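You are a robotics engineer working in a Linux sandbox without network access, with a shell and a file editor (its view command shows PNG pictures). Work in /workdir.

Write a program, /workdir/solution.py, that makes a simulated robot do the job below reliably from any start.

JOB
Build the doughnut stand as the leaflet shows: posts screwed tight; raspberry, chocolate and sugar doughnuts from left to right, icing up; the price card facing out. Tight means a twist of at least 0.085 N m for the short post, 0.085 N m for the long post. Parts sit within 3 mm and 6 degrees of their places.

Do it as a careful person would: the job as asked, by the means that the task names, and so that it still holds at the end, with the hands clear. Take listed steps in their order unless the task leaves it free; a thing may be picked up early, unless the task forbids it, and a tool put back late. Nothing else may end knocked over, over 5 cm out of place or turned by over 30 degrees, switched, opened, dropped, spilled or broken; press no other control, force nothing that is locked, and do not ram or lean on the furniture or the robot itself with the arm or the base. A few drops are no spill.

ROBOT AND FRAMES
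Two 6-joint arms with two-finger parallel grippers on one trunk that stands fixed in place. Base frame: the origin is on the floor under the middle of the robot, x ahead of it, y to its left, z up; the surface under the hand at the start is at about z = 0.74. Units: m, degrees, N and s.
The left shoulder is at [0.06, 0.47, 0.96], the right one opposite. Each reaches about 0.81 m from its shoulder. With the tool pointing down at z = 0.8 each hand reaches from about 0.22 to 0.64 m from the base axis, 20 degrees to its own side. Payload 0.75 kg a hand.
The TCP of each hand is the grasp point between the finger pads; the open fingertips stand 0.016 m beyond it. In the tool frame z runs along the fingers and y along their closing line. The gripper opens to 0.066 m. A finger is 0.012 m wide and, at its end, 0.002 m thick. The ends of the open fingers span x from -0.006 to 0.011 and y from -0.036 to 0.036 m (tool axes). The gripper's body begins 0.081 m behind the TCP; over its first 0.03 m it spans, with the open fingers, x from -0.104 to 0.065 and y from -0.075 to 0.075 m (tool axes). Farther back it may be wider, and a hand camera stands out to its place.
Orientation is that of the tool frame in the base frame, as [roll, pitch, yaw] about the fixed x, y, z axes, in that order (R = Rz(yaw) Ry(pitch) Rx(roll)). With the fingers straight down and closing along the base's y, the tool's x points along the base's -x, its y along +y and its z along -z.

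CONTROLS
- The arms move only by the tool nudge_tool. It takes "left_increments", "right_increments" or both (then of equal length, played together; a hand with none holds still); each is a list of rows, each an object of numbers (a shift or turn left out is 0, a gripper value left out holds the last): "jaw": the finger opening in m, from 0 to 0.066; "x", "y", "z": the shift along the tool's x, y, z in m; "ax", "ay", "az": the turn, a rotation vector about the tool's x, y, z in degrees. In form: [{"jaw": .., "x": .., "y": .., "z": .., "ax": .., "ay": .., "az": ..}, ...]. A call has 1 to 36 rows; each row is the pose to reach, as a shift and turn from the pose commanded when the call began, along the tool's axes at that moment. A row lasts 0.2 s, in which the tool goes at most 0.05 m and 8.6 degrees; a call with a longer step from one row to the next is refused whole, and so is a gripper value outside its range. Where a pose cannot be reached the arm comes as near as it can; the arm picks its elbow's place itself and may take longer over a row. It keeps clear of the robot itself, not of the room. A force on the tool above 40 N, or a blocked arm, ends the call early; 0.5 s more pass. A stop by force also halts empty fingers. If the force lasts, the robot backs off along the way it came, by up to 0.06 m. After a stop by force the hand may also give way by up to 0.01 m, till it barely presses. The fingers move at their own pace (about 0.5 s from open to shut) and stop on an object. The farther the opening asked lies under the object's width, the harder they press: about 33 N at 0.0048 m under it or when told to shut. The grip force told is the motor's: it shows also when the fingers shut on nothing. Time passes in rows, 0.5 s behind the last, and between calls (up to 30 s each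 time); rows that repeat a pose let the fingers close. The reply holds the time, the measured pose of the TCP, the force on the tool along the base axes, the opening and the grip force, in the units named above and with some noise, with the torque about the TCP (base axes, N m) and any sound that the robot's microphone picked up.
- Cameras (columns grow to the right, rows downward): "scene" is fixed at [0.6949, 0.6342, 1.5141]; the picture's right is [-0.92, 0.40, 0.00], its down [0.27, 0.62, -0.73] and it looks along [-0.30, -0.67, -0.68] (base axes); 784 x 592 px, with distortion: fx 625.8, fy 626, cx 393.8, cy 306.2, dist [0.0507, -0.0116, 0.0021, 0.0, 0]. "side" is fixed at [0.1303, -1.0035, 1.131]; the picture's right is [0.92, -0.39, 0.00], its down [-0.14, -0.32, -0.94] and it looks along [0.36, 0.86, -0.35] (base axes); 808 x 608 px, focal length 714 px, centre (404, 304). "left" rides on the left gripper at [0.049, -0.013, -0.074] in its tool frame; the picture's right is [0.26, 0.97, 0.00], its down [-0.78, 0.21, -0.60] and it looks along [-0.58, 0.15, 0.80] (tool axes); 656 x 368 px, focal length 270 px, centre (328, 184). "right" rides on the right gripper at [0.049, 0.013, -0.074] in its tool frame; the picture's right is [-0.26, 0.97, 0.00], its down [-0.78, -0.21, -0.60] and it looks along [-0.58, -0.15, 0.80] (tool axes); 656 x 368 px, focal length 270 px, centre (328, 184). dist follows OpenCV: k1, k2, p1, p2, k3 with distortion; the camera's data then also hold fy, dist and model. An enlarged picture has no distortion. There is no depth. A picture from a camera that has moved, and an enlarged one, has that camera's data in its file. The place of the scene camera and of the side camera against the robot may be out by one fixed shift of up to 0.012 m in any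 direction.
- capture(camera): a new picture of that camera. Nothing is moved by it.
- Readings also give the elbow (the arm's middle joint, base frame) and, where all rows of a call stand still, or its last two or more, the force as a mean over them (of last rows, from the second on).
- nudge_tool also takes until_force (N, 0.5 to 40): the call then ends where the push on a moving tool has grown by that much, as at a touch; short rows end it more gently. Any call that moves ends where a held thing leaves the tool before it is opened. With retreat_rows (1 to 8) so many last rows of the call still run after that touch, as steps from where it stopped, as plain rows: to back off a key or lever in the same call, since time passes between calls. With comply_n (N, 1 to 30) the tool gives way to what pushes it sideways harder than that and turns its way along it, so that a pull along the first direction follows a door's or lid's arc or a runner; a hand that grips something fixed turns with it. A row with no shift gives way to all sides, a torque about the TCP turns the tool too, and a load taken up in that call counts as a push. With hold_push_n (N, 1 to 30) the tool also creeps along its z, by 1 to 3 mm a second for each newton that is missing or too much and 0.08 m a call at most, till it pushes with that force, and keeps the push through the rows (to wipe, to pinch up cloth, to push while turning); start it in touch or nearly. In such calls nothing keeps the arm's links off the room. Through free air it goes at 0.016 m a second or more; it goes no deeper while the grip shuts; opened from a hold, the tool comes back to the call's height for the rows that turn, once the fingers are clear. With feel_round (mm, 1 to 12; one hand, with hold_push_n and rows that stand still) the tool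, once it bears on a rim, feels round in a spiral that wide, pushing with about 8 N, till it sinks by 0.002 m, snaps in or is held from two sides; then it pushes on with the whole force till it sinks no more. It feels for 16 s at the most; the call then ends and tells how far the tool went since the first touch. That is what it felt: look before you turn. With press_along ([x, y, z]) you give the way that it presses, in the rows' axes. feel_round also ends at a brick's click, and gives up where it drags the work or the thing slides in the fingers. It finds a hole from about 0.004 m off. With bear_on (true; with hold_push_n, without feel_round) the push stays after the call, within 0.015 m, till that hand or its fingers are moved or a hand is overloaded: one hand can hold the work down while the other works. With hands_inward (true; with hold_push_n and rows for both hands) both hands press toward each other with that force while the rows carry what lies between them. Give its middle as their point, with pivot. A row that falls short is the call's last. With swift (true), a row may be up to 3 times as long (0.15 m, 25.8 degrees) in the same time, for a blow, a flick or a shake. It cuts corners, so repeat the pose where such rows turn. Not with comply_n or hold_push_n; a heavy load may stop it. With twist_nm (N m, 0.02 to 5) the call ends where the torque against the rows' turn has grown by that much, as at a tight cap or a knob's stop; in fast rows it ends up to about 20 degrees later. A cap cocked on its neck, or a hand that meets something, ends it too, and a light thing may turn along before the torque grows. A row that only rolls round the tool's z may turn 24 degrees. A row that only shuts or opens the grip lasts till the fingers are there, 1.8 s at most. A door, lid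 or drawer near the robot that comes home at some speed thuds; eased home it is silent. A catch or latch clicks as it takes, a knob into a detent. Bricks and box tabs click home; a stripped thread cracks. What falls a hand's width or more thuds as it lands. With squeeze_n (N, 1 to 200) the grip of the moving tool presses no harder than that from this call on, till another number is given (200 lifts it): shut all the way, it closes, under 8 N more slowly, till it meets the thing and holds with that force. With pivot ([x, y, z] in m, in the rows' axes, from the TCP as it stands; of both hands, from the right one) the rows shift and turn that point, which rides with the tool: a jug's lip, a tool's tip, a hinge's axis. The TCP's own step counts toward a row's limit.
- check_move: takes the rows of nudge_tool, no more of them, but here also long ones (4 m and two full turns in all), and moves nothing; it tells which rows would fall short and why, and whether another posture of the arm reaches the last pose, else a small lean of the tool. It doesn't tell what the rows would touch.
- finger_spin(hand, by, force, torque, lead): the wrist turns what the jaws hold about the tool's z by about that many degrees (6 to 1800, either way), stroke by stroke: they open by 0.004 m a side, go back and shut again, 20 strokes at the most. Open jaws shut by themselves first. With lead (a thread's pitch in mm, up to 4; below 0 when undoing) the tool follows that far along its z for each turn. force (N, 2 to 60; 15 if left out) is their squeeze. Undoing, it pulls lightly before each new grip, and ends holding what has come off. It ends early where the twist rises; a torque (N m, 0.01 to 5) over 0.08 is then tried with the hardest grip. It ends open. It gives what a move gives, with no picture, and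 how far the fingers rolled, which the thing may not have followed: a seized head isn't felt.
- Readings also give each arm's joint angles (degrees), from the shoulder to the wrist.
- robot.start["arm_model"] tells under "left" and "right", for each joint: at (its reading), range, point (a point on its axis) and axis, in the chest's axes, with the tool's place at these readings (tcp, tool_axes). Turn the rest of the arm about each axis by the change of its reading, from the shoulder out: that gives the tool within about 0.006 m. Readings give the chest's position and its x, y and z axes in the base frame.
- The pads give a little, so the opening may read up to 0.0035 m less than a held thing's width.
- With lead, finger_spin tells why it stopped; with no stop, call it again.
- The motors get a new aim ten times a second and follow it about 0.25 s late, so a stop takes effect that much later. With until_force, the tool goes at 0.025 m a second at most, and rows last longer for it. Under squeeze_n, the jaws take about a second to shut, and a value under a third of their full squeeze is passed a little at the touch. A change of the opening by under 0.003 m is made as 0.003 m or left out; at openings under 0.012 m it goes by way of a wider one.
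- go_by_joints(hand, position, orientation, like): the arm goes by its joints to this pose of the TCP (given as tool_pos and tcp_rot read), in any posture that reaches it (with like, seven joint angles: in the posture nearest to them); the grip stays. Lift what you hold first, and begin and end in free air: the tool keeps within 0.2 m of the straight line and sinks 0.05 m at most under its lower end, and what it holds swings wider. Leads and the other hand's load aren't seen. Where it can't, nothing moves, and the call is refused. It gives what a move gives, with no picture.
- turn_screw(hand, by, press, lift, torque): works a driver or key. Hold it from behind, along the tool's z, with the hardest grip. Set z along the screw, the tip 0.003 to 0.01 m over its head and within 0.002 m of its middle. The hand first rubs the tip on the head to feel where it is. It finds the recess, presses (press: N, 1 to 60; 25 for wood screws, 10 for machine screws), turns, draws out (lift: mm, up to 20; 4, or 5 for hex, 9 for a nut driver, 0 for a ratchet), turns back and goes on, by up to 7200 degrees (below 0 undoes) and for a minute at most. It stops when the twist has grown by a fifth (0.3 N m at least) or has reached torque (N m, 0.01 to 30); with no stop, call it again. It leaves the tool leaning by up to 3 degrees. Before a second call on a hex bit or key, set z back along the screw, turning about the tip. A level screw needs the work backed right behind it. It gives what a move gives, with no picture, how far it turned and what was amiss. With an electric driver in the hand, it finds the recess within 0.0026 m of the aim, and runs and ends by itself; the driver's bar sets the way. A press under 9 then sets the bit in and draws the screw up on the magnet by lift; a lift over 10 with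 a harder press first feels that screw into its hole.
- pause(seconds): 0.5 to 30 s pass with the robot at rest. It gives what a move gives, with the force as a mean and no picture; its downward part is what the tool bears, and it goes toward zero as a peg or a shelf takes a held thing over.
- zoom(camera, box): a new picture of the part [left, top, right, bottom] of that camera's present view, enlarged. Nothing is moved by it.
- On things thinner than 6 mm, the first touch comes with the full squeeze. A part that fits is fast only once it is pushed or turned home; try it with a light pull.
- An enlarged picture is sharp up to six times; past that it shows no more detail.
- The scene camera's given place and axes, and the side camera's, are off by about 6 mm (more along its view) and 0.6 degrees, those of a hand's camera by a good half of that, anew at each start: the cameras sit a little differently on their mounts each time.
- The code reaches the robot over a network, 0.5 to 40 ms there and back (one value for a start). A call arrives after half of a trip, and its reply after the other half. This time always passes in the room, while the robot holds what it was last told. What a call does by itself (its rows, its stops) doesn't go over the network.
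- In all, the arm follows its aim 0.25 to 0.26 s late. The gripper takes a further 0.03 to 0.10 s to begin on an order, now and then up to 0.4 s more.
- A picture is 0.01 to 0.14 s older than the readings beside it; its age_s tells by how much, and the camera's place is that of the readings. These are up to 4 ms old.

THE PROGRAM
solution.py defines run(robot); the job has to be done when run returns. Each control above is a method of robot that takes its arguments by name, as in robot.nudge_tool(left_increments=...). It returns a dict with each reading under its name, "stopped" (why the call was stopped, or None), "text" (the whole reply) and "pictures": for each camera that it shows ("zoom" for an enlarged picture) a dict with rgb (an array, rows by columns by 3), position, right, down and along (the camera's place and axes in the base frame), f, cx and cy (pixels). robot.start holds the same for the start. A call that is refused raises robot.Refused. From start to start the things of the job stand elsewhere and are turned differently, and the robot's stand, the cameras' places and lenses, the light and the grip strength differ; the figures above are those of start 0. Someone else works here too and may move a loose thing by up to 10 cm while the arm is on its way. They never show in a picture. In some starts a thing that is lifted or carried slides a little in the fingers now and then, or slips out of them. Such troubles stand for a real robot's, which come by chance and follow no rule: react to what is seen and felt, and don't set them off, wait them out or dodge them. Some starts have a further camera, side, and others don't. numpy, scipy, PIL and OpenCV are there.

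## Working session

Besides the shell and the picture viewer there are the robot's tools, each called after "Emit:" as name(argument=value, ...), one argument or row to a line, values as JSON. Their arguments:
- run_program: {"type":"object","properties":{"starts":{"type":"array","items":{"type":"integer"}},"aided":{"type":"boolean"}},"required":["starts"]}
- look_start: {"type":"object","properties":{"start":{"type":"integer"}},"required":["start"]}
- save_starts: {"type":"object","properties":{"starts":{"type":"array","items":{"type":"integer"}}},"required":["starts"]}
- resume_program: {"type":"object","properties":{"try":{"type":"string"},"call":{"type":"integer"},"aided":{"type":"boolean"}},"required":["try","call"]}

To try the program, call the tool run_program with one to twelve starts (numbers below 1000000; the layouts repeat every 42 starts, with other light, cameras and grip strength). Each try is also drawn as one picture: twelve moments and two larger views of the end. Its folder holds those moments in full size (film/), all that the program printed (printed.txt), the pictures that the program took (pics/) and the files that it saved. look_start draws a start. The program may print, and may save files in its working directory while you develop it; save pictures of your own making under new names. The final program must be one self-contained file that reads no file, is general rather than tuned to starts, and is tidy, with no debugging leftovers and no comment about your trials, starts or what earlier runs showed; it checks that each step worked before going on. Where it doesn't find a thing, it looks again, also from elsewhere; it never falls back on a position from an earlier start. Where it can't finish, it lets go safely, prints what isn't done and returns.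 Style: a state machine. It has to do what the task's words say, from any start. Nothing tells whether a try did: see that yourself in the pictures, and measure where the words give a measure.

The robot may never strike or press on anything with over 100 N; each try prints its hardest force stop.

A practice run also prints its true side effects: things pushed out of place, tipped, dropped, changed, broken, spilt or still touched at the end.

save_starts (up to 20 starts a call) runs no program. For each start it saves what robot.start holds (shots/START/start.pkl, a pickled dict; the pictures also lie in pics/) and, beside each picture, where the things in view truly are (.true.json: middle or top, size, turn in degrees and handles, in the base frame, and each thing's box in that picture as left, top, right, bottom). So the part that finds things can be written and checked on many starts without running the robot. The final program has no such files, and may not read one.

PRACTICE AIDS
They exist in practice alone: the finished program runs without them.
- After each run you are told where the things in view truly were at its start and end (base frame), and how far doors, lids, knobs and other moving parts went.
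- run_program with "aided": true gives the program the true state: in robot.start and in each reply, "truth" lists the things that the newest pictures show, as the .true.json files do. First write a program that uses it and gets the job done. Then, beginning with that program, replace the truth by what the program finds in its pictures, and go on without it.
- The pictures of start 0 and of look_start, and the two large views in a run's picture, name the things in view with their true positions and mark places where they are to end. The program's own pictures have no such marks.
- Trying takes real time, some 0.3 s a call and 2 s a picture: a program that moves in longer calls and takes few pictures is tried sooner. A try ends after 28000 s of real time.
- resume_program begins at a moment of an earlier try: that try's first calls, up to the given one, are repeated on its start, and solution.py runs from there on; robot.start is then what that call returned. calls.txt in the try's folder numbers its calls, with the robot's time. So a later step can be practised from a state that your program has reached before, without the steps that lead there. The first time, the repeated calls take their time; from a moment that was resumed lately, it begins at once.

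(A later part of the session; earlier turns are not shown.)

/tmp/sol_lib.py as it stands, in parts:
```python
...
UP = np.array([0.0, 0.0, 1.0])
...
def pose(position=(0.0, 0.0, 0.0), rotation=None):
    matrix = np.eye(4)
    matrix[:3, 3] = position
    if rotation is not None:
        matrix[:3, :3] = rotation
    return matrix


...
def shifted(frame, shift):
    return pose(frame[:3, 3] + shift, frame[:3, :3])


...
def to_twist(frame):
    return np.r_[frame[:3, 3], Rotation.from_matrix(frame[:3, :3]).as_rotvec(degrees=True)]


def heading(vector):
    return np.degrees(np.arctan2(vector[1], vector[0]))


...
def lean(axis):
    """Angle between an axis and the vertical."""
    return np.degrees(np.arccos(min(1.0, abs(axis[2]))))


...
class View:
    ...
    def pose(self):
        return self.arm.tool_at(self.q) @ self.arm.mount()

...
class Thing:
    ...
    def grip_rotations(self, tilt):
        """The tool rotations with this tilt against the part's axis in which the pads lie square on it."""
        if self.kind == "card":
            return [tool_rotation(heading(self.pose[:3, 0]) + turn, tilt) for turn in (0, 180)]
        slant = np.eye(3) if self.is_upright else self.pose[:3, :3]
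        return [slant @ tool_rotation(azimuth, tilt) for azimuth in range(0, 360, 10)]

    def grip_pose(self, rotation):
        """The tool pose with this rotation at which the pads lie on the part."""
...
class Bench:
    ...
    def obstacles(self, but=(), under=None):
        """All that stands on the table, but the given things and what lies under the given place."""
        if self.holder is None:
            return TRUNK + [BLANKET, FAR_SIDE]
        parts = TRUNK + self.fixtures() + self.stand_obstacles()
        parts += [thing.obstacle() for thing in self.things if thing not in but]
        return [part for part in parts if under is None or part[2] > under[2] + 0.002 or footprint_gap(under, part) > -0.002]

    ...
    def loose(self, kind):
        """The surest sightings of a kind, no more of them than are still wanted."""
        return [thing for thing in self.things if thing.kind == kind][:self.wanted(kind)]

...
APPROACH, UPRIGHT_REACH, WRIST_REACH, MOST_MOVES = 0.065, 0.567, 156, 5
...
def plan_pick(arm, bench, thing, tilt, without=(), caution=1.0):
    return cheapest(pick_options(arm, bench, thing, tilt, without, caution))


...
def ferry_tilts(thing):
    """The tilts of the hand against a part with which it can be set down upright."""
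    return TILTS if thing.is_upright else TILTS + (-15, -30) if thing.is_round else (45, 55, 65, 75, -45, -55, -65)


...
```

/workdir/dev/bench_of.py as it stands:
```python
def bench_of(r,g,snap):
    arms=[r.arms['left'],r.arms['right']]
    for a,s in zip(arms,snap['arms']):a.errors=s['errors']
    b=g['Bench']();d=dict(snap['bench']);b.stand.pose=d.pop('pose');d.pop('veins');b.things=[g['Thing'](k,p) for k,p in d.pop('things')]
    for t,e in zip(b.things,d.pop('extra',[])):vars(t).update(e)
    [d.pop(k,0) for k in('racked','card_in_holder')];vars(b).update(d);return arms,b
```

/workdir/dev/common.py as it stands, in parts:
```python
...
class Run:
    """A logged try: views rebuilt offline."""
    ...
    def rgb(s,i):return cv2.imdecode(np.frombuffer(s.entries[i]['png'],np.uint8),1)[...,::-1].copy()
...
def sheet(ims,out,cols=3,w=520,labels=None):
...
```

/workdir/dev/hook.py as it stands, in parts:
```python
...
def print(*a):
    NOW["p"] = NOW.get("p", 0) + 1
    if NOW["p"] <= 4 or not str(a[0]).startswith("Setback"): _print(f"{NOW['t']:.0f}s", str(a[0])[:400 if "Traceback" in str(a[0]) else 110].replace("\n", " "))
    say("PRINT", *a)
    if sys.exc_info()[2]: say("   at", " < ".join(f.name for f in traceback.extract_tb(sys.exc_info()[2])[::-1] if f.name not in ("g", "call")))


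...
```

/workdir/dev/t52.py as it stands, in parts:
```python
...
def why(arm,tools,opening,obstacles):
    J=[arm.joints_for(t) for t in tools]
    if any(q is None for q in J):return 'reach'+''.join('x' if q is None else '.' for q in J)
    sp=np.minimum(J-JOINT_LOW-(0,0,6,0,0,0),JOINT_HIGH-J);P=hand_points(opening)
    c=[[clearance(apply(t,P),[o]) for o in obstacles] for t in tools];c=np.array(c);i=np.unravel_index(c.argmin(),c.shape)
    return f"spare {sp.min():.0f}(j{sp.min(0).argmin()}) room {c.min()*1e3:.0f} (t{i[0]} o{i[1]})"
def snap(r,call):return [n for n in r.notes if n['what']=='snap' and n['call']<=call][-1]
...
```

```bash
cd /workdir; cat src/80_machine.py; cat dev/t113.py; cat dev/t52.py
```

```text
# ---------------------------------------------------------------- the state machine
class State(Enum):
    SURVEY = auto()
    TIDY = auto()
    PLACE_BASE = auto()
    DISCS = auto()
    POSTS = auto()
    DOUGHNUTS = auto()
    CENTRE = auto()
    CARD = auto()
    INSPECT = auto()
    RECOVER = auto()
    DONE = auto()


MOST_STEPS, MOST_SETBACKS = 200, 10
RING_TOLERANCES = (0.0017, 0.0017, 0.0019, 0.0022, np.inf)     # for one attempt after the other
SURVEY_SHIFTS = ((0.0, 0.0), (0.04, 0.05), (-0.04, -0.05), (0.04, -0.05), (-0.04, 0.05))


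class Job:
    """Each state does one step of the leaflet and gives the state that follows."""

    def __init__(self, robot):
        self.robot, self.fitter = robot, Fitter(robot)
        self.bench, self.stand = self.fitter.bench, self.fitter.stand
        self.surveys, self.card_tried = 0, False
        self.due = None     # the part that was last taken in order to be fitted
        self.states = {State.SURVEY: self.survey, State.TIDY: self.tidy, State.PLACE_BASE: self.place_base,
                       State.DISCS: self.discs, State.POSTS: self.posts, State.DOUGHNUTS: self.doughnuts,
                       State.CENTRE: self.centre, State.CARD: self.card, State.INSPECT: self.inspect,
                       State.RECOVER: self.recover}

    def work(self):
        state, setbacks = State.SURVEY, 0
        for _ in range(MOST_STEPS):
            try:
                state = self.states[state]()
            except (Setback, self.robot.Refused) as setback:
                print(f"Setback in {state.name}: {setback}")
                state, setbacks = State.RECOVER, setbacks + 1
            if state is State.DONE or setbacks > MOST_SETBACKS:
                break
        self.finish()

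    def next_step(self):
        built = self.bench.built
        if self.fitter.thing is None and any(not thing.setbacks for thing in self.bench.strays()):
            return State.TIDY
        if not any(built) and out_of_reach(planar(self.stand.pose[:3, 3]), planar(self.stand.pose[:3, 0]), self.bench) > 0:
            return State.PLACE_BASE
        if not all(built):
            return State.DISCS
        if not all(self.bench.twists):
            return State.POSTS
        if self.bench.unchecked is not None and self.fitter.thing is None:
            return State.CENTRE
        if any(self.bench.wanted(flavour) > 0 for flavour in FLAVOURS):
            return State.DOUGHNUTS
        return State.INSPECT if self.bench.card_in_slot else State.CARD

    def fetch(self, kind, local, hover):
        """Works towards having a part in the hand that can fit it; tells whether that is now so."""
        fitter, bench = self.fitter, self.bench
        if fitter.thing is not None:
            return True
        things, target = bench.loose(kind), self.stand.pose @ pose(local)
        if not things:
            raise Setback(f"no {kind} is in sight")

        def fitting(caution):
            return cheapest((cost, (arm, thing, rotation)) for arm in fitter.arms for thing in things
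                            for cost, rotation in [plan_fitting(arm, bench, thing, target, hover, caution)])

        (cost, choice), receiver, ferry = fitting(1.0), nearest_arm(fitter.arms, target[:3, 3]), None
        if choice is None:
            ferry = plan_detour(fitter.arms, bench, things, receiver)
            if ferry is None and (choice := fitting(0.3)[1]) is None:
                raise Setback(f"no {kind} can be brought to the stand")
        elif (things[0].is_round and not choice[1].moves
              and cost > best_fitting(receiver, bench, things[0], target, hover) + 4.0):
            ferry = cheapest((cost, (thing, *plan)) for thing in things if not thing.moves
                             for cost, plan in [plan_ferry(fitter.arms, bench, thing, receiver)] if plan)[1]
        if ferry is None:
            self.due = choice[1]
            return fitter.pick(*choice)
        fitter.ferry(*ferry)
        return False

    def survey(self):
        self.surveys += 1
        self.fitter.survey(SURVEY_SHIFTS[(self.surveys - 1) % len(SURVEY_SHIFTS)])
        return self.next_step()

    def tidy(self):
        """Sets a part that has fallen back on the table, the right way up; one that no hand can take is left for later."""
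        fitter, thing = self.fitter, next(thing for thing in self.bench.strays() if not thing.setbacks)
        grip = cheapest((cost, (arm, thing, rotation)) for arm in fitter.arms if thing.kind == OVERTURNED
                        for cost, rotation in [plan_pick(arm, self.bench, thing, *fitting_tilts(thing))])[1]
        if grip is not None:
            if fitter.pick(*grip):
                fitter.tip_over()
                return State.SURVEY
        elif ferry := plan_detour(fitter.arms, self.bench, [thing], nearest_arm(fitter.arms, self.stand.pose[:3, 3])):
            fitter.ferry(*ferry)
        else:
            thing.setbacks += 1
        return self.next_step()

    def place_base(self):
        arm, grip, shift, in_the_way, lane = plan_drag(self.fitter.arms, self.bench)
        if not in_the_way:
            self.fitter.drag(arm, grip, shift)
            return self.next_step()
        thing = in_the_way[0]
        plan = plan_ferry(self.fitter.arms, self.bench, thing, nearest_arm(self.fitter.arms, lane[-1]), lane)[1]
        if plan is None:
            raise Setback(f"the {thing.kind} cannot be taken out of the base's way")
        self.fitter.ferry(thing, *plan)
        return self.next_step()

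    def discs(self):
        stud = self.bench.built.index([])
        if self.fetch("disc", STUDS[stud], STUD_HEIGHT + 0.02):
            self.fitter.fit_disc(stud)
        return self.next_step()

    def posts(self):
        stud = next(stud for stud in (1, 0, 2) if not self.bench.twists[stud])
        if len(self.bench.built[stud]) > 1:
            self.fitter.tighten(stud)
        elif self.fetch(POSTS[stud], STUDS[stud] + THREAD_START * UP, 0.024):
            self.fitter.stand_post(stud)
        return self.next_step()

    def doughnuts(self):
        stud = next(stud for stud in range(3) if self.bench.wanted(FLAVOURS[stud]) > 0)
        local, over = self.fitter.ring_seat(stud)
        if self.fetch(FLAVOURS[stud], local, over + 0.015):
            self.bench.unchecked = stud
            self.fitter.thread_ring(stud)
        return self.next_step()

    def centre(self):
        """Looks at the doughnut that went on last, and shifts it till it lies round its post's middle."""
        fitter, stud = self.fitter, self.bench.unchecked
        for tolerance in RING_TOLERANCES:
            ring = fitter.read_stack(stud)
            if ring is None or ring.kind == FLAVOURS[stud] and flat_distance(ring.place, STUDS[stud]) <= tolerance:
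                break
            middle = STUDS[stud] + ring.place[2] * UP
            base = fitter.retake_ring(stud, ring)
            if ring.kind != FLAVOURS[stud]:
                raise Setback(f"a wrong doughnut has got on to the {FLAVOURS[stud]} post")
            if base is None:
                break
            fitter.lay_ring(stud, apply(base, middle))
        self.bench.unchecked = None
        return self.next_step()

    def card(self):
        """Puts the card into its slot, unless an earlier attempt has left it there."""
        if self.card_tried and self.fitter.thing is None:
            self.fitter.check_card()
        if not self.bench.card_in_slot and self.fetch("card", SLOT, CARD_HOVER):
            self.card_tried = True
            self.fitter.insert_card()
        return self.next_step()

    def inspect(self):
        """Checks that the card sits home and that each stack is still whole and true."""
        fitter, bench = self.fitter, self.bench
        fitter.find_base(self.stand.pose)
        fitter.check_card()
        if not bench.card_in_slot:
            return self.next_step()
        for stud in range(3):
            ring = fitter.read_stack(stud)
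            if bench.unchecked is not None:
                return State.SURVEY
            before, bench.offsets[stud] = bench.offsets[stud], flat_distance(ring.place, STUDS[stud])
            if before <= 0.0024 < bench.offsets[stud]:
                bench.unchecked = stud
                return State.CENTRE
        bench.inspected = True
        return State.DONE

    def recover(self):
        fitter, arm = self.fitter, self.fitter.arm
        arm.take_reading(self.robot.pause(seconds=1.0))
        if fitter.thing is not None and fitter.is_gripping(fitter.thing):
            fitter.back_off(UP, 0.12)
            fitter.thing.setbacks += 1
            if fitter.thing.setbacks % 2:
                fitter.find_base(self.stand.pose)
            if fitter.thing is not self.due or fitter.thing.setbacks % 2 == 0 and fitter.thing.kind != "card":
                fitter.put_aside()
            return self.next_step()
        fitter.note_mishap()
        fitter.hold(None, None)
        arm.grip(max(arm.jaw, arm.opening + 0.012 if arm.opening < 0.05 else WIDE_OPEN))
        fitter.back_off(-arm.tool[:3, 2], 0.04)
        return State.SURVEY

    def finish(self):
        """Sets down what is still held, takes the hands away, and tells what is not done."""
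        fitter = self.fitter
        for step in (fitter.free_hand, *(lambda arm=arm: fitter.park(arm) for arm in fitter.arms)):
            try:
                step()
            except (Setback, self.robot.Refused) as setback:
                print(f"Setback at the end: {setback}")
        print("\n".join(f"Not done: {fault}." for fault in self.faults()) or "The doughnut stand is built.")

    def faults(self):
        bench = self.bench
        for stud, flavour in enumerate(FLAVOURS):
            if not bench.built[stud]:
                yield f"the {flavour} place has no disc"
            if not bench.twists[stud]:
                yield f"the {flavour} place has no tight post"
            elif bench.twists[stud] < TIGHT:
                yield f"the post of the {flavour} place was felt to hold only {bench.twists[stud]} N m"
            if bench.wanted(flavour) > 0:
                yield f"{bench.wanted(flavour)} {flavour} doughnuts are not on their post"
            if bench.offsets[stud] > 0.003:
                yield f"the top {flavour} doughnut lies off its post's middle"
        if not bench.card_in_slot:
            yield "the price card is not in its slot"
        if not bench.inspected:
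            yield "the last inspection"


def run(robot):
    Job(robot).work()
from t52 import *
r=Run('054_start55',globals());arms,b=bench_of(r,globals(),snap(r,672))
t=b.loose('raspberry')[0];print(to_twist(t.pose)*[1e3,1e3,1e3,1,1,1],b.lies_flat(t),t.moves,footprint_gap(t.place,b.tray),b.tray)
for o in b.things:print(o.kind,(o.place*1e3).round(),o.moves)
print(b.stand.pose[:3,3],b.leaflet[:3,3],b.rack[:3,3],b.holder[:3,3])
for arm in arms:
    print([round(plan_pick(arm,b,t,tilt)[0],1) for tilt in TILTS])
rec=arms[0]
sp=Spots(b,t,rec)
print(np.isfinite(sp.strains).sum())
img=np.where(np.isfinite(sp.strains),1-np.minimum(sp.strains,10)/12,0)
sheet([img[::-1,::-1],r.rgb(127)],'a.png',2,700)
for tilt in TILTS:
    c,rot=plan_pick(arms[1],b,t,tilt)
    if rot is not None:print(tilt,sp.best(arms[1],t.in_grip(t.grip_pose(rot))))
tg=b.stand.pose@pose(STUDS[0]+(b.stack_top(0)-MARBLE)*UP)
print(plan_fitting(arms[1],b,t,tg,0.04),plan_fitting(arms[1],b,t,tg,0.04,0.3))
from common import *
from bench_of import *
lib(globals())
def why(arm,tools,opening,obstacles):
    J=[arm.joints_for(t) for t in tools]
    if any(q is None for q in J):return 'reach'+''.join('x' if q is None else '.' for q in J)
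    sp=np.minimum(J-JOINT_LOW-(0,0,6,0,0,0),JOINT_HIGH-J);P=hand_points(opening)
    c=[[clearance(apply(t,P),[o]) for o in obstacles] for t in tools];c=np.array(c);i=np.unravel_index(c.argmin(),c.shape)
    return f"spare {sp.min():.0f}(j{sp.min(0).argmin()}) room {c.min()*1e3:.0f} (t{i[0]} o{i[1]})"
def snap(r,call):return [n for n in r.notes if n['what']=='snap' and n['call']<=call][-1]
if __name__=='__main__':
    r=Run('036_start27',globals());arms,b=bench_of(r,globals(),snap(r,259));t=b.loose('disc')[0];print(t.place,b.leaflet[:3,3],b.rack[:3,3])
    ob=b.obstacles(but=[t],under=t.place)
    for tilt in(38,45,50,55,60):
        for az in(-50,-40,-30,-20,-10,0,10):
            g=t.grip_pose(tool_rotation(az,tilt));print(tilt,az,why(arms[0],[g@pose((0,0,-k)) for k in(0,.02,APPROACH)]+[shifted(g,.04*UP)],.066,ob),end=' | ')
        print()
    r=Run('036_start24',globals());s=snap(r,860);arms,b=bench_of(r,globals(),s);held=s['held'];print(to_twist(held))
    for x in(0,-.085,.085):
        tg=b.stand.pose@pose(SLOT+(x,0,0));tool=tg@inverse(held);print(x,why(arms[0],[tool,shifted(tool,.02*UP),shifted(tool,.05*UP),shifted(tool,.033*UP),tool@pose((0,0,-.04))],.015,b.obstacles(under=tg[:3,3])),arms[0].backward(tool))
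    r=Run('036_start17',globals());r2=Run('036_start29',globals())
    sheet([r.rgb(48),r.rgb(49),r2.rgb(166),r2.rgb(167),r2.rgb(168)],'a.png',3,520)
```

```bash
cd /workdir; cat src/58_things.py; cat src/60_bench.py
```

```text
# ---------------------------------------------------------------- the loose parts
def post_shape(length):
    """The wooden part of a post, above its brass ferrule."""
    dome = [(POST_RADIUS * np.cos(a), length + POST_RADIUS * (np.sin(a) - 1)) for a in np.radians([0, 20, 40, 60, 80])]
    return lathe([(POST_RADIUS, FERRULE)] + dome, 32)


def rate_disc(view):
    return 1 - np.maximum(view.ground, ramp(view.light, 0.8, 1.1)), 1 - view.dark


def rate_ring(view):
    return 1 - view.ground, np.maximum(view.plain, view.dark)


def rate_post(view):
    return view.warm * (1 - view.brass) * ramp(view.light, 0.25, 0.4), np.ones_like(view.warm)


def rate_card(view):
    body = ramp(view.light, 0.95, 0.75) * (1 - view.ground) * ramp(view.warmth, 0.25, 0.15)
    width = int(view.focal / 40) | 1
    return cv2.morphologyEx(body, cv2.MORPH_CLOSE, np.ones((width, width), np.uint8)), 1 - body


def rate_rack(view):
    return view.warm, view.ground


DISC_SHAPE = lathe([(DISC_RADIUS, 0.0), (DISC_RADIUS, DISC_HEIGHT - 0.0008), (DISC_RADIUS - 0.0008, DISC_HEIGHT)])
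# A doughnut's coating makes its outline sit a little high.
RING_SHAPE = lathe([(0.019 + 0.0095 * np.cos(a), 0.0015 + RING_HEIGHT / 2 * (1 + np.sin(a)))
                    for a in np.radians(np.arange(-90, 91, 15))])
CARD_SHAPE = block(np.r_[-CARD[:2] / 2, 0.0], np.r_[CARD[:2] / 2, CARD[2]])
RACK_SHAPE = block(np.r_[-RACK[:2] / 2, 0.002], np.r_[RACK[:2] / 2, RACK[2]])
# For each kind of part: its shape, its rating, its radius and height, its width in the grip, the squeeze it takes.
KINDS = {"disc": (DISC_SHAPE, rate_disc, DISC_RADIUS, DISC_HEIGHT, (0.053, 0.061), 200),
         "card": (CARD_SHAPE, rate_card, CARD[1] / 2, CARD[2], (0.001, 0.005), 200)}
KINDS.update({name: (RING_SHAPE, rate_ring, RING_RADIUS, RING_HEIGHT, (0.044, 0.060), 3.0) for name in (*FLAVOURS, OVERTURNED)})
KINDS.update({name: (post_shape(length), rate_post, POST_RADIUS, length, (0.011, 0.016), 200)
              for name, length in POST_LENGTHS.items()})
PAD = 0.008 * UP    # where the pads hold a post or the card, in the tool frame


class Thing:
    """A part, with its origin in the middle of its foot."""

    def __init__(self, kind, frame):
        self.kind, self.pose = kind, frame
        self.moves = self.setbacks = 0
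        self.shape, self.rate, self.radius, self.height, self.grip_range, self.squeeze = KINDS[kind]

    @property
    def place(self):
        return self.pose[:3, 3]

    @property
    def middle(self):
        return apply(self.pose, self.height / 2 * UP)

    @property
    def is_upright(self):
        return self.pose[2, 2] > np.cos(np.radians(15.0))

    @property
    def is_ring(self):
        return self.shape is RING_SHAPE

    @property
    def is_round(self):
        return self.kind == "disc" or self.is_ring

    @property
    def open_jaw(self):
        return WIDE_OPEN if self.is_round else 0.036

    @property
    def release_jaw(self):
        return WIDE_OPEN if self.is_round else 2 * self.radius + 0.012

    def obstacle(self):
        if self.kind == "card":
            return prism(self.place, self.place[2] + self.height, (CARD[0] / 2, 0.0), self.radius, heading(self.pose[:3, 0]))
        axis = self.pose[:3, 2]
        slant = np.hypot(axis[0], axis[1])
        top = self.middle[2] + self.height / 2 * abs(axis[2]) + self.radius * slant
        return prism(self.middle, top, (self.height / 2 * slant, 0.0), self.radius, heading(axis))

    def grip_rotations(self, tilt):
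        """The tool rotations with this tilt against the part's axis in which the pads lie square on it."""
        if self.kind == "card":
            return [tool_rotation(heading(self.pose[:3, 0]) + turn, tilt) for turn in (0, 180)]
        slant = np.eye(3) if self.is_upright else self.pose[:3, :3]
        return [slant @ tool_rotation(azimuth, tilt) for azimuth in range(0, 360, 10)]

    def grip_pose(self, rotation):
        """The tool pose with this rotation at which the pads lie on the part."""
        if self.is_round:
            depth, gap = (0.004, 0.002) if self.kind == "disc" else (0.007, 0.003)
            tilt = np.radians(lean(rotation[:, 2] @ self.pose[:3, :3]))
            pad, height = FINGERTIP - depth * UP, gap + depth * np.cos(tilt) + 0.0055 * np.sin(tilt)
        elif self.is_upright:
            pad, height = PAD, self.height - (0.008 if self.kind == "card" else 0.012)
        else:
            pad, height = FINGERTIP - 0.0035 * UP, self.height - 0.016
        return pose(apply(self.pose, height * UP) - rotation @ pad, rotation)

    def in_grip(self, tool):
        """The part's pose in the tool frame once the pads have centred it and set it square."""
        held = inverse(tool) @ self.pose
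        axis, across = held[:3, 2] * (1, 0, 1) / np.hypot(held[0, 2], held[2, 2]), np.array([0.0, np.sign(held[1, 1]), 0.0])
        height = (PAD - held[:3, 3]) @ axis
        foot = apply(held, height * UP) * (1, 0, 1) - height * axis
        return pose(foot, np.column_stack([np.cross(across, axis), across, axis]))

    def hull_points(self):
        """A few points all over the part, in its own frame."""
        if self.kind == "card":
            return block(CARD_SHAPE.min(0), CARD_SHAPE.max(0), 0.02)
        return lathe([(self.radius, z) for z in np.linspace(0, self.height, int(self.height / 0.02) + 2)], 10)

    def is_clear(self, points):
        """Which points have an outline to go by: a disc's wall mirrors the ground, and holders hide a part's foot."""
        return points[:, 2] > (-1.0 if self.is_ring else {"disc": 0.007, "card": 0.014}.get(self.kind, 0.03))

    def fit(self, views, guess, spread, rough=True):
        """The part's pose and its support. A doughnut's topping makes its outline too ragged for a narrow search."""
        reaches = (0.012, 0.005, 0.003) if self.is_ring else (0.012, 0.005, 0.002, 0.0015)
        return fit_shape(views, self.shape, guess, spread, self.rate, reaches[0 if rough else 1:], keep=self.is_clear)

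    def fit_fallen(self, views):
        """The pose and the support of a part that may lie on something or lean on it."""
        if not self.is_round:
            return self.fit(views, self.pose, (0.006, 0.006, 0.006, 8.0, 8.0, 0.01))
        guesses = [from_twist(np.r_[self.middle + rise * UP, slant, 0.0]) @ pose(-self.height / 2 * UP)
                   for rise in (0.0, 0.012) for slant in ((0, 0), (28, 0), (-28, 0), (0, 28), (0, -28))]
        return max((self.fit(views, guess, (0.01, 0.01, 0.01, 15.0, 15.0, 0.01)) for guess in guesses), key=lambda fit: fit[1])

    def fit_held(self, view, held):
        """The part's pose in the tool frame and its support; between the pads it can only slide and swing."""
        def keep(points):
            return (self.kind != "disc") | self.is_clear(apply(inverse(held), points + PAD))

        shape, swings = apply(held, self.shape) - PAD, (0,)
        if self.is_ring:
            middle = shape.mean(0)
            shape = middle + (shape - middle) * (1.025, (view.opening + 0.0025) / (2 * RING_RADIUS), 1.0)
            spread = (0.0015, 0.0002, 0.0002, 0.03, 0.1, 0.01)
        elif self.kind == "disc":
            spread = (0.003, 0.001, 0.0005, 0.3, 0.6, 0.01)
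        else:
            spread, swings = (0.002, 0.0005, 0.001, 1.0, 4.0, 1.0), (0, 6, -6, 12, -12, 18, -18, 26, -26, 34, -34)
        best, best_support = held, 0.0
        for swing in swings:
            found, support = fit_shape([view], shape, pose(PAD, rot_y(swing)), spread, self.rate, (0.006, 0.002, 0.001),
                                       frame=lambda _: view.arm.mount(), keep=keep)
            if support > best_support + 0.03:
                best, best_support = found @ pose(-PAD) @ held, support
            if best_support > 0.9:
                break
        return best, best_support


def top_colours(views, frame):
    """The mean lightness, crimson and warmth of the top of a doughnut with this pose."""
    points, samples = apply(frame, lathe([(radius, 0.019) for radius in (0.014, 0.018, 0.022)], 36)), []
    for view in views:
        pixels = view.project(points)[None]
        ratings = view.light, view.crimson, view.warmth, 1.0
        samples.append([view.sample(rating * view.open, pixels).sum() for rating in ratings])
    *sums, count = np.sum(samples, axis=0)
    return np.array(sums) / max(count, 1.0)


def top_ring(view, foot, counts):
    """Seen from straight above a stack with this foot: how surely it shows, how many doughnuts it has, and the top one."""
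    fits = [fit_shape([view], RING_SHAPE, shifted(foot, RING_HEIGHT * (count - 1) * UP), (0.004, 0.004, 0.02, 0.01, 0.01, 0.01),
                      rate_ring, (0.007, 0.003)) for count in counts]
    found, support = max(fits, key=lambda fit: fit[1])
    light, crimson, warmth = top_colours([view], found)
    if light < 0.7 and warmth < 0.3:
        return support, 0, None
    count = max(1, round((found[2, 3] - foot[2, 3]) / RING_HEIGHT) + 1)
    return support, count, Thing(flavour_of(light, crimson, warmth), found)


def card_slide(view, held):
    """How far the held card has slid along its length, by the near end of its top edge; its faces only mirror."""
    end, steps = np.sign(held[0, 0]), np.arange(-0.009, 0.009, 0.0001)
    lines = [[(end * (CARD[0] / 2 + step), y, CARD[2]) for step in steps] for y in (-0.0006, 0.0, 0.0006)]
    light = view.sample(view.light, view.project(apply(held, lines), view.arm.mount())).mean(0)
    rise = ndimage.gaussian_filter1d(np.log(light + 0.15), 4, order=1)
    peaks = (rise >= ndimage.maximum_filter1d(rise, 15)) & (rise > 0.4 * rise.max())
    return end * steps[np.argmax(peaks)]


# ---------------------------------------------------------------- what is known of the table
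SURVEY_SPOTS = ((0.33, 0.55), (0.50, 0.58), (0.66, 0.52), (0.68, 0.28), (0.50, 0.32), (0.33, 0.28),
                (0.33, 0.02), (0.50, 0.04), (0.66, 0.02))
FLOORS = (TABLE + 0.002, TABLE + 0.014, MARBLE, MARBLE + 0.012)     # the heights at which a fallen part is sought
BLANKET = prism((0.5, 0.0), 0.875, (2.0, 2.0))              # covers all that stands on the table, but the leaflet
FAR_SIDE = prism((1.11, 0.0), 1.05, (0.5, 1.0), slope=0.3)  # covers the leaflet, wherever it stands


def box_on_table(frame, size):
    return prism(frame[:3, 3], TABLE + size[2], size[:2] / 2, yaw=heading(frame[:3, 0]))


def footprint_gap(places, obstacle):
    """The level distance from places to an obstacle's foot."""
    points = np.concatenate([places[..., :2], np.full(places.shape[:-1] + (1,), TABLE - 1.0)], -1)
    return clearance(points[..., None, :], [np.r_[obstacle[:8], 0.0]])


class Bench:
    """The table with all that is on it, and how far the stand is built."""

    def __init__(self):
        self.stand, self.things = Stand(), []
        self.rack = self.holder = self.leaflet = self.tray = self.margins = None
        self.built = [[], [], []]                   # the kinds of the parts on each stud, from the bottom up
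        self.turns = [0.0, 0.0, 0.0]                # how far each post has been turned
        self.twists = [0.0, 0.0, 0.0]               # the twist that each post was felt to withstand
        self.card_in_slot = self.inspected = False
        self.offsets = [0.0, 0.0, 0.0]              # how far each top doughnut lay off its post's middle at the end
        self.unchecked = None                       # the stud whose stack has changed since it was last seen

    def stack_top(self, stud):
        """The height at which the next doughnut comes to lie on this stud."""
        return MARBLE + DISC_HEIGHT + RING_HEIGHT * sum(kind in FLAVOURS for kind in self.built[stud])

    def fixtures(self):
        behind = apply(self.leaflet, (0.1, 0.0, 0.0))
        leaflet = prism(behind, TABLE + LEAFLET[1], (0.1, LEAFLET[0] / 2), yaw=heading(self.leaflet[:3, 0]),
                        slope=LEAFLET_LEAN)
        return [leaflet, box_on_table(self.rack, RACK), box_on_table(self.holder, HOLDER + 0.008 * UP), self.tray]

    def stand_obstacles(self):
        yaw = heading(self.stand.pose[:3, 0])
        parts = [prism(self.stand.pose[:3, 3], MARBLE, SLAB[:2] / 2, yaw=yaw),
                 prism(self.stand.place(SLOT), MARBLE + (CARD[2] if self.card_in_slot else BRASS[2]),
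                       BRASS[:2] / 2, yaw=yaw)]
        for stud, kinds in enumerate(self.built):
            place = self.stand.place(STUDS[stud])
            height = DISC_HEIGHT + POST_LENGTHS[POSTS[stud]] + 0.002 if len(kinds) > 1 else STUD_HEIGHT
            parts.append(prism(place, MARBLE + height, radius=POST_RADIUS if len(kinds) > 1 else 0.003))
            if kinds:
                parts.append(prism(place, self.stack_top(stud), radius=RING_RADIUS))
        return parts

    def obstacles(self, but=(), under=None):
        """All that stands on the table, but the given things and what lies under the given place."""
        if self.holder is None:
            return TRUNK + [BLANKET, FAR_SIDE]
        parts = TRUNK + self.fixtures() + self.stand_obstacles()
        parts += [thing.obstacle() for thing in self.things if thing not in but]
        return [part for part in parts if under is None or part[2] > under[2] + 0.002 or footprint_gap(under, part) > -0.002]

    def floor_at(self, place):
        """The height of what a round part rests on here; half way at the tray's edge."""
        if footprint_gap(np.asarray(place), self.stand_obstacles()[0]) < 0:
            return MARBLE
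        return TABLE + (TRAY - TABLE) * ramp(footprint_gap(np.asarray(place), self.tray), 0.024, -0.004)

    def lies_flat(self, thing):
        """Whether a round part lies level on the bare table or tray, clear of all that it could lean on."""
        gaps = [footprint_gap(thing.place, part) for part in self.obstacles(but=[thing]) if part is not self.tray]
        return (thing.pose[2, 2] > 0.998 and thing.place[2] < TRAY + 0.002 and min(gaps) > 0.024
                and not -0.008 < footprint_gap(thing.place, self.tray) < 0.028)

    def wanted(self, kind):
        """How many of a kind the stand still lacks; any doughnut that is not in sight may lie overturned."""
        if kind == OVERTURNED:
            return sum(map(self.missing, FLAVOURS))
        return PART_COUNTS[kind] - sum(kinds.count(kind) for kinds in self.built)

    def loose(self, kind):
        """The surest sightings of a kind, no more of them than are still wanted."""
        return [thing for thing in self.things if thing.kind == kind][:self.wanted(kind)]

    def missing(self, kind):
        return self.wanted(kind) - len(self.loose(kind))

    def parts(self):
        return [thing for kind in KINDS for thing in self.loose(kind)]

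    def strays(self):
        """The parts that lie awry or icing down, or on top of something."""
        return [thing for thing in self.parts() if thing.kind != "card"
                and (thing.kind == OVERTURNED or not thing.is_upright or thing.place[2] > TRAY + 0.01)]

    def adopt(self, thing):
        """Takes note of a part that has been found; False if it is known already or none of its kind is missing."""
        known = self.parts()
        if not self.missing(thing.kind) or any(np.linalg.norm(other.middle - thing.middle) < 0.012 for other in known):
            return False
        self.things = [thing] + [other for other in self.things
                                 if other in known or flat_distance(other.place, thing.place) > 0.04]
        return True

    def open_floor(self):
        """The cells of the map where a loose part can be."""
        behind = apply(inverse(self.leaflet), np.dstack([MAP, np.zeros(MAP.shape[:2])]))[..., 0]
        return (self.margins > 0) & (behind < 0.2)

    def read(self, atlas):
        """Finds the fixtures anew, with the card and the round parts that lie on the table."""
        if self.tray is None:
            self.leaflet, self.margins = spot_leaflet(atlas), table_margins(atlas)
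        self.tray = spot_tray(atlas)
        allowed = self.open_floor() & (footprint_gap(MAP, self.stand_obstacles()[0]) > 0.01)
        self.read_rack(atlas, allowed)
        allowed &= footprint_gap(MAP, box_on_table(self.rack, RACK)) > 0.012
        sightings = spot_round_things(atlas, allowed)
        self.read_holder(atlas, allowed, sightings)
        self.things = [Thing(kind, pose(np.r_[place, self.floor_at(place)])) for kind, place, _ in sightings
                       if footprint_gap(place, box_on_table(self.holder, HOLDER)) > 0.012]
        if not self.card_in_slot:
            self.things.append(Thing("card", self.holder @ pose((0.0, 0.0, HOLDER_FLOOR))))

    def read_posts(self, atlas):
        """Sees which posts stand in the rack, and which stand loose on their studs."""
        feet = [self.rack @ pose((x, 0.0, RACK_FLOOR)) for x in RACK_HOLES]
        self.things += [Thing(kind, foot) for foot in feet for kind in [atlas.post_at(foot[:3, 3])] if kind]
        for stud, kinds in enumerate(self.built):
            if kinds and not self.twists[stud]:
                stands = atlas.post_at(self.stand.place(STUDS[stud] + THREAD_START * UP)) is not None
                kinds[1:], self.turns[stud] = [POSTS[stud]] * stands, self.turns[stud] * stands

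    def seek(self, kind, views):
        """The likeliest sightings of a part that has fallen or has been put aside."""
        tall = self.stand_obstacles()[1:] + [thing.obstacle() for thing in self.things if thing.kind in POSTS]
        known = tall + self.fixtures()[1:3]
        atlas = Atlas(views, [prism_points(part, self.floor_at(part[:2]), 0.003) for part in known])
        allowed = self.open_floor()
        allowed &= np.min([footprint_gap(MAP, part) for part in known + self.fixtures()[:1]], axis=0) > 0.003
        allowed &= np.min([flat_distance(MAP, shoulder) for shoulder in SHOULDERS.values()], axis=0) < 0.76
        for thing in self.parts():
            allowed &= flat_distance(MAP, thing.place) > (0.035 if kind in POSTS else 0.025)
        if kind in POSTS:
            place, score = spot_standing_post(atlas, allowed)
            foot = np.r_[place, self.floor_at(place)]
            sightings = [(pose(foot), score * (atlas.post_at(foot) == kind))]
            sightings += [spot_lying_post(atlas, POST_LENGTHS[kind], floor, allowed) for floor in FLOORS]
        else:
            sightings = [(pose(np.r_[place, floor]), score) for floor in FLOORS
                         for seen, place, score in spot_round_things(atlas, allowed, floor, "plain", 0.3)
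                         if (seen == "disc") == (kind == "disc")]
        return [Thing(kind, frame) for frame, score in sorted(sightings, key=lambda sighting: -sighting[1])[:3] if score > 0.3]

    def read_rack(self, atlas, allowed):
        guess, score = spot_block(RACK, *(atlas.layer(rating, TABLE + RACK[2]) for rating in ("warm", "ground")), allowed)
        if score < 0.55:
            raise Setback("the rack of posts is not in sight")
        self.rack = fit_shape(atlas.nearest(guess[:3, 3], 6), RACK_SHAPE, guess, (0.01, 0.01, 0.0002, 0.01, 0.01, 4),
                              rate_rack, (0.012, 0.005, 0.003))[0]

    def read_holder(self, atlas, allowed, sightings):
        likely = allowed * (1.0 if self.holder is None else flat_distance(MAP, self.holder[:3, 3]) < 0.13)
        for _, place, score in sightings:
            likely = likely * (1 - 0.5 * ramp(score, 0.8, 0.9) * (flat_distance(MAP, place) < 0.04))
        warm, ground = (atlas.layer(rating, TABLE + HOLDER[2]) for rating in ("warm", "ground"))
        holder, score = spot_block(HOLDER, np.maximum(warm, 0.8 * (1 - ground)), ground, likely)
        if score > 0.55:
            self.holder = holder
        elif self.holder is None:
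            raise Setback("the card's holder is not in sight")
```

```bash
cd /workdir; F='veins\|   fit\|   held \|== call\|press\|picked\|find_base\|roll\|play\|hauled\|outlines'; grep -v "$F" runs/055_start58/trace.txt | awk '$1+0>=980' | cut -c1-200 | head -30; grep '== call' runs/055_start58/trace.txt | awk '$1+0>=900 && $1+0<1100'; cat > dev/t119.py <<'E'
from t52 import *
r=Run('055_start58',globals());arms,b=bench_of(r,globals(),snap(r,649))
t=b.loose('short post')[0];print(to_twist(t.pose)*[1e3,1e3,1e3,1,1,1],t.middle,t.pose[:3,2])
for o in b.things:print(o.kind,(o.place*1e3).round(),o.moves)
print(b.stand.pose[:3,3],b.leaflet[:3,3],heading(b.leaflet[:3,0]),b.rack[:3,3],b.holder[:3,3])
ob=b.obstacles(but=[t],under=t.place)
for arm in arms:
    print([round(plan_pick(arm,b,t,tilt,caution=0.1)[0],1) for tilt in ferry_tilts(t)])
    for tilt in (45,55,65,75,90,-45,-55,-65):
        res=[]
        for rot in t.grip_rotations(tilt):
            if rot[2,2]>-0.3: continue
            g=t.grip_pose(rot)
            res.append(f"{lean(rot[:,2]):.0f}:"+why(arm,[g@pose((0,0,-k)) for k in(0,.02,APPROACH)]+[shifted(g,.04*UP)],.036,ob))
        print(tilt,res)
sheet([r.rgb(i) for i in (114,115,116)],'a.png',3,656)
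E
cd dev; python3 t119.py
```

```text
980s c692 v135 bench {'disc': 0, 'card': 1, 'raspberry': 3, 'chocolate': 4, 'sugar': 3, 'overturned doughnut': 0, 'short post': 0, 'long post': 0} base [413.   99.1] -152
1009s c705 v141 posts [] [['disc', 'short post'], ['disc', 'long post'], ['disc']]
1045s c722 v149 seek short post [array([ 664., -100.,  749.]), array([ 652., -104.,  761.]), array([ 500. , -364. ,  788.5])]
1056s c728 v152 study True short post [ 663.7 -101.   747. ] lean 90 to -105 {'name': 'mini raspberry doughnut', 'centre': [0.608, -0.271, 0.756], 'size': [0.056, 0.053, 0.021], 'yaw': 14.0, 'tilt': 0
1056s c728 v152 PRINT Setback in POSTS: no short post can be brought to the stand
1056s c728 v152    at fetch < posts < work
1062s c731 v152 survey
1120s c771 v171 bench {'disc': 0, 'card': 1, 'raspberry': 3, 'chocolate': 4, 'sugar': 3, 'overturned doughnut': 0, 'short post': 0, 'long post': 0} base [413.3  99.2] -152
1148s c784 v177 posts [] [['disc', 'short post'], ['disc', 'long post'], ['disc']]
1179s c799 v184 seek short post [array([ 664., -100.,  749.]), array([ 656., -104.,  761.]), array([ 648., -108.,  775.])]
1191s c805 v187 study True short post [ 663.3 -100.8  747.5] lean 88 to -104 {'name': 'mini raspberry doughnut', 'centre': [0.608, -0.271, 0.756], 'size': [0.056, 0.053, 0.021], 'yaw': 14.0, 'tilt': 0
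1191s c805 v187 PRINT Setback in POSTS: no short post can be brought to the stand
1191s c805 v187    at fetch < posts < work
1196s c808 v187 survey
1253s c848 v206 bench {'disc': 0, 'card': 1, 'raspberry': 3, 'chocolate': 4, 'sugar': 3, 'overturned doughnut': 0, 'short post': 0, 'long post': 0} base [412.8  99.1] -152
1282s c861 v212 posts [] [['disc', 'short post'], ['disc', 'long post'], ['disc']]
1313s c876 v219 seek short post [array([ 664., -100.,  749.]), array([ 656., -104.,  761.]), array([ 464. , -204. ,  788.5])]
1324s c882 v222 study True short post [ 663.6 -101.   747. ] lean 90 to -104 {'name': 'mini raspberry doughnut', 'centre': [0.608, -0.271, 0.756], 'size': [0.056, 0.053, 0.021], 'yaw': 14.0, 'tilt': 0
1324s c882 v222 PRINT Setback in POSTS: no short post can be brought to the stand
1324s c882 v222    at fetch < posts < work
1330s c885 v222 survey
1387s c925 v241 bench {'disc': 0, 'card': 1, 'raspberry': 3, 'chocolate': 4, 'sugar': 3, 'overturned doughnut': 0, 'short post': 0, 'long post': 0} base [413.2  99.3] -152
1416s c938 v247 posts [] [['disc', 'short post'], ['disc', 'long post'], ['disc']]
1446s c953 v254 seek short post [array([ 664., -100.,  749.]), array([ 656., -104.,  761.]), array([ 648., -108.,  775.])]
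1458s c959 v257 study True short post [ 663.4 -101.   747.6] lean 88 to -104 {'name': 'mini raspberry doughnut', 'centre': [0.608, -0.271, 0.756], 'size': [0.056, 0.053, 0.021], 'yaw': 14.0, 'tilt': 0
1458s c959 v257 PRINT Setback in POSTS: no short post can be brought to the stand
1458s c959 v257    at fetch < posts < work
1464s c962 v257 survey
1521s c1002 v276 bench {'disc': 0, 'card': 1, 'raspberry': 3, 'chocolate': 4, 'sugar': 3, 'overturned doughnut': 0, 'short post': 0, 'long post': 0} base [413.   99.6] -152
1550s c1015 v282 posts [] [['disc', 'short post'], ['disc', 'long post'], ['disc']]
918s c649 v116 == call 649 TIDY
918s c649 v116 == call 649 POSTS
1056s c728 v152 == call 728 TIDY
1056s c728 v152 == call 728 POSTS
[673.59 -59.72 747.61  80.13  62.57 -79.05] [ 0.66 -0.1   0.75] [-0.24 -0.97 -0.01]
short post [674. -60. 748.] 0
chocolate [ 348. -328.  746.] 0
raspberry [ 308. -480.  740.] 0
raspberry [ 432. -312.  746.] 0
sugar [ 632. -340.  746.] 0
chocolate [ 416. -228.  746.] 0
sugar [ 448. -392.  746.] 0
chocolate [ 532. -380.  746.] 0
chocolate [ 500. -212.  746.] 0
sugar [ 512. -296.  746.] 0
raspberry [ 612. -264.  746.] 0
card [340. 392. 752.] 0
[0.41 0.1  0.77] [0.68 0.08 0.74] 0.0 [0.6  0.24 0.74] [0.34 0.39 0.74]
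[inf, inf, inf, inf, inf, inf, inf]
45 ['46:reachxxxx', '47:reachxxxx', '49:reachxxxx', '53:reachxxxx', '58:reachxxxx', '64:reachxxxx', '70:reachxxxx', '70:reachxxxx', '64:reachxxxx', '58:reachxxxx', '53:reachxxxx', '49:reachxxxx', '47:reachxxxx']
55 ['36:reachxxxx', '37:reachxxxx', '40:reachxxxx', '45:reachxxxx', '52:reachxxxx', '59:reachxxxx', '66:reachxxxx', '66:reachxxxx', '59:reachxxxx', '52:reachxxxx', '45:reachxxxx', '40:reachxxxx', '37:reachxxxx']
65 ['26:reachxxxx', '28:reachxxxx', '32:reachxxxx', '39:reachxxxx', '46:reachxxxx', '55:reachxxxx', '63:reachxxxx', '72:reachxxxx', '72:reachxxxx', '63:reachxxxx', '55:reachxxxx', '46:reachxxxx', '39:reachxxxx', '32:reachxxxx', '28:reachxxxx']
75 ['16:reachxxxx', '19:reachxxxx', '25:reachxxxx', '34:reachxxxx', '43:reachxxxx', '52:reachxxxx', '61:reachxxxx', '71:reachxxxx', '71:reachxxxx', '61:reachxxxx', '52:reachxxxx', '43:reachxxxx', '34:reachxxxx', '25:reachxxxx', '19:reachxxxx']
90 ['1:reachxxxx', '10:reachxxxx', '20:reachxxxx', '30:reachxxxx', '40:reachxxxx', '50:reachxxxx', '60:reachxxxx', '70:reachxxxx', '70:reachxxxx', '60:reachxxxx', '50:reachxxxx', '40:reachxxxx', '30:reachxxxx', '20:reachxxxx', '10:reachxxxx']
-45 ['70:reachxxxx', '64:reachxxxx', '58:reachxxxx', '53:reachxxxx', '49:reachxxxx', '47:reachxxxx', '46:reachxxxx', '47:reachxxxx', '49:reachxxxx', '53:reachxxxx', '58:reachxxxx', '64:reachxxxx', '70:reachxxxx']
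-55 ['66:reachxxxx', '59:reachxxxx', '52:reachxxxx', '45:reachxxxx', '40:reachxxxx', '37:reachxxxx', '36:reachxxxx', '37:reachxxxx', '40:reachxxxx', '45:reachxxxx', '52:reachxxxx', '59:reachxxxx', '66:reachxxxx']
-65 ['72:reachxxxx', '63:reachxxxx', '55:reachxxxx', '46:reachxxxx', '39:reachxxxx', '32:reachxxxx', '28:reachxxxx', '26:reachxxxx', '28:reachxxxx', '32:reachxxxx', '39:reachxxxx', '46:reachxxxx', '55:reachxxxx', '63:reachxxxx', '72:reachxxxx']
[inf, inf, inf, inf, inf, inf, inf]
45 ['46:reachx...', '47:spare 2(j1) room -22 (t0 o24)', '49:spare 6(j1) room -22 (t0 o24)', '53:spare 6(j3) room -22 (t0 o24)', '58:reachxxxx', '64:reachxxxx', '70:reachxxxx', '70:reachxxxx', '64:reachxxxx', '58:reachxxxx', '53:reachxxxx', '49:reachxxxx', '47:reachxxxx']
55 ['36:reachxx.x', '37:spare 1(j1) room -5 (t0 o24)', '40:spare 7(j1) room -7 (t0 o24)', '45:spare 9(j4) room -10 (t0 o24)', '52:reachxxx.', '59:reachxxxx', '66:reachxxxx', '66:reachxxxx', '59:reachxxxx', '52:reachxxxx', '45:reachxxxx', '40:reachxxxx', '37:reachxxxx']
65 ['26:reachxxxx', '28:reachx..x', '32:spare 5(j1) room 2 (t0 o3)', '39:spare 9(j1) room 3 (t0 o6)', '46:reach..x.', '55:reachxxx.', '63:reachxxxx', '72:reachxxxx', '72:reachxxxx', '63:reachxxxx', '55:reachxxxx', '46:reachxxxx', '39:reachxxxx', '32:reachxxxx', '28:reachxxxx']
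75 ['16:reachxxxx', '19:reachxx.x', '25:reachx...', '34:spare 6(j1) room 4 (t0 o3)', '43:reach..x.', '52:reach...x', '61:reachxxx.', '71:reachxxxx', '71:reachxxxx', '61:reachxxxx', '52:reachxxxx', '43:reachxxxx', '34:reachxxxx', '25:reachxxxx', '19:reachxxxx']
90 ['1:reachxxxx', '10:reachxxxx', '20:reachxxxx', '30:reachxx.x', '40:reachx...', '50:reachxxxx', '60:reachx..x', '70:reachxx..', '70:reachxxxx', '60:reachxxxx', '50:reachxxxx', '40:reachxxxx', '30:reachxxxx', '20:reachxxxx', '10:reachxxxx']
-45 ['70:reachxxxx', '64:reachxxxx', '58:reachxxxx', '53:reachxxxx', '49:reachxxxx', '47:reachxxxx', '46:reachxx.x', '47:spare 2(j1) room 0 (t0 o3)', '49:spare 7(j1) room 1 (t0 o3)', '53:spare 7(j3) room -3 (t0 o6)', '58:reachxxxx', '64:reachxxxx', '70:reachxxxx']
-55 ['66:reachxxxx', '59:reachxxxx', '52:reachxxxx', '45:reachxxxx', '40:reachxxxx', '37:reachxxxx', '36:reachxx.x', '37:spare 1(j1) room 1 (t0 o3)', '40:spare 7(j1) room 1 (t0 o3)', '45:spare 9(j4) room 1 (t0 o6)', '52:reachxxx.', '59:reachxxxx', '66:reachxxxx']
-65 ['72:reachxxxx', '63:reachxxxx', '55:reachxxxx', '46:reachxxxx', '39:reachxxxx', '32:reachxxxx', '28:reachxxxx', '26:reachxxxx', '28:reachx..x', '32:spare 4(j1) room 2 (t0 o3)', '39:spare 9(j1) room 3 (t0 o3)', '46:spare 5(j4) room 3 (t0 o6)', '55:reachxxx.', '63:reachxxxx', '72:reachxxxx']
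```

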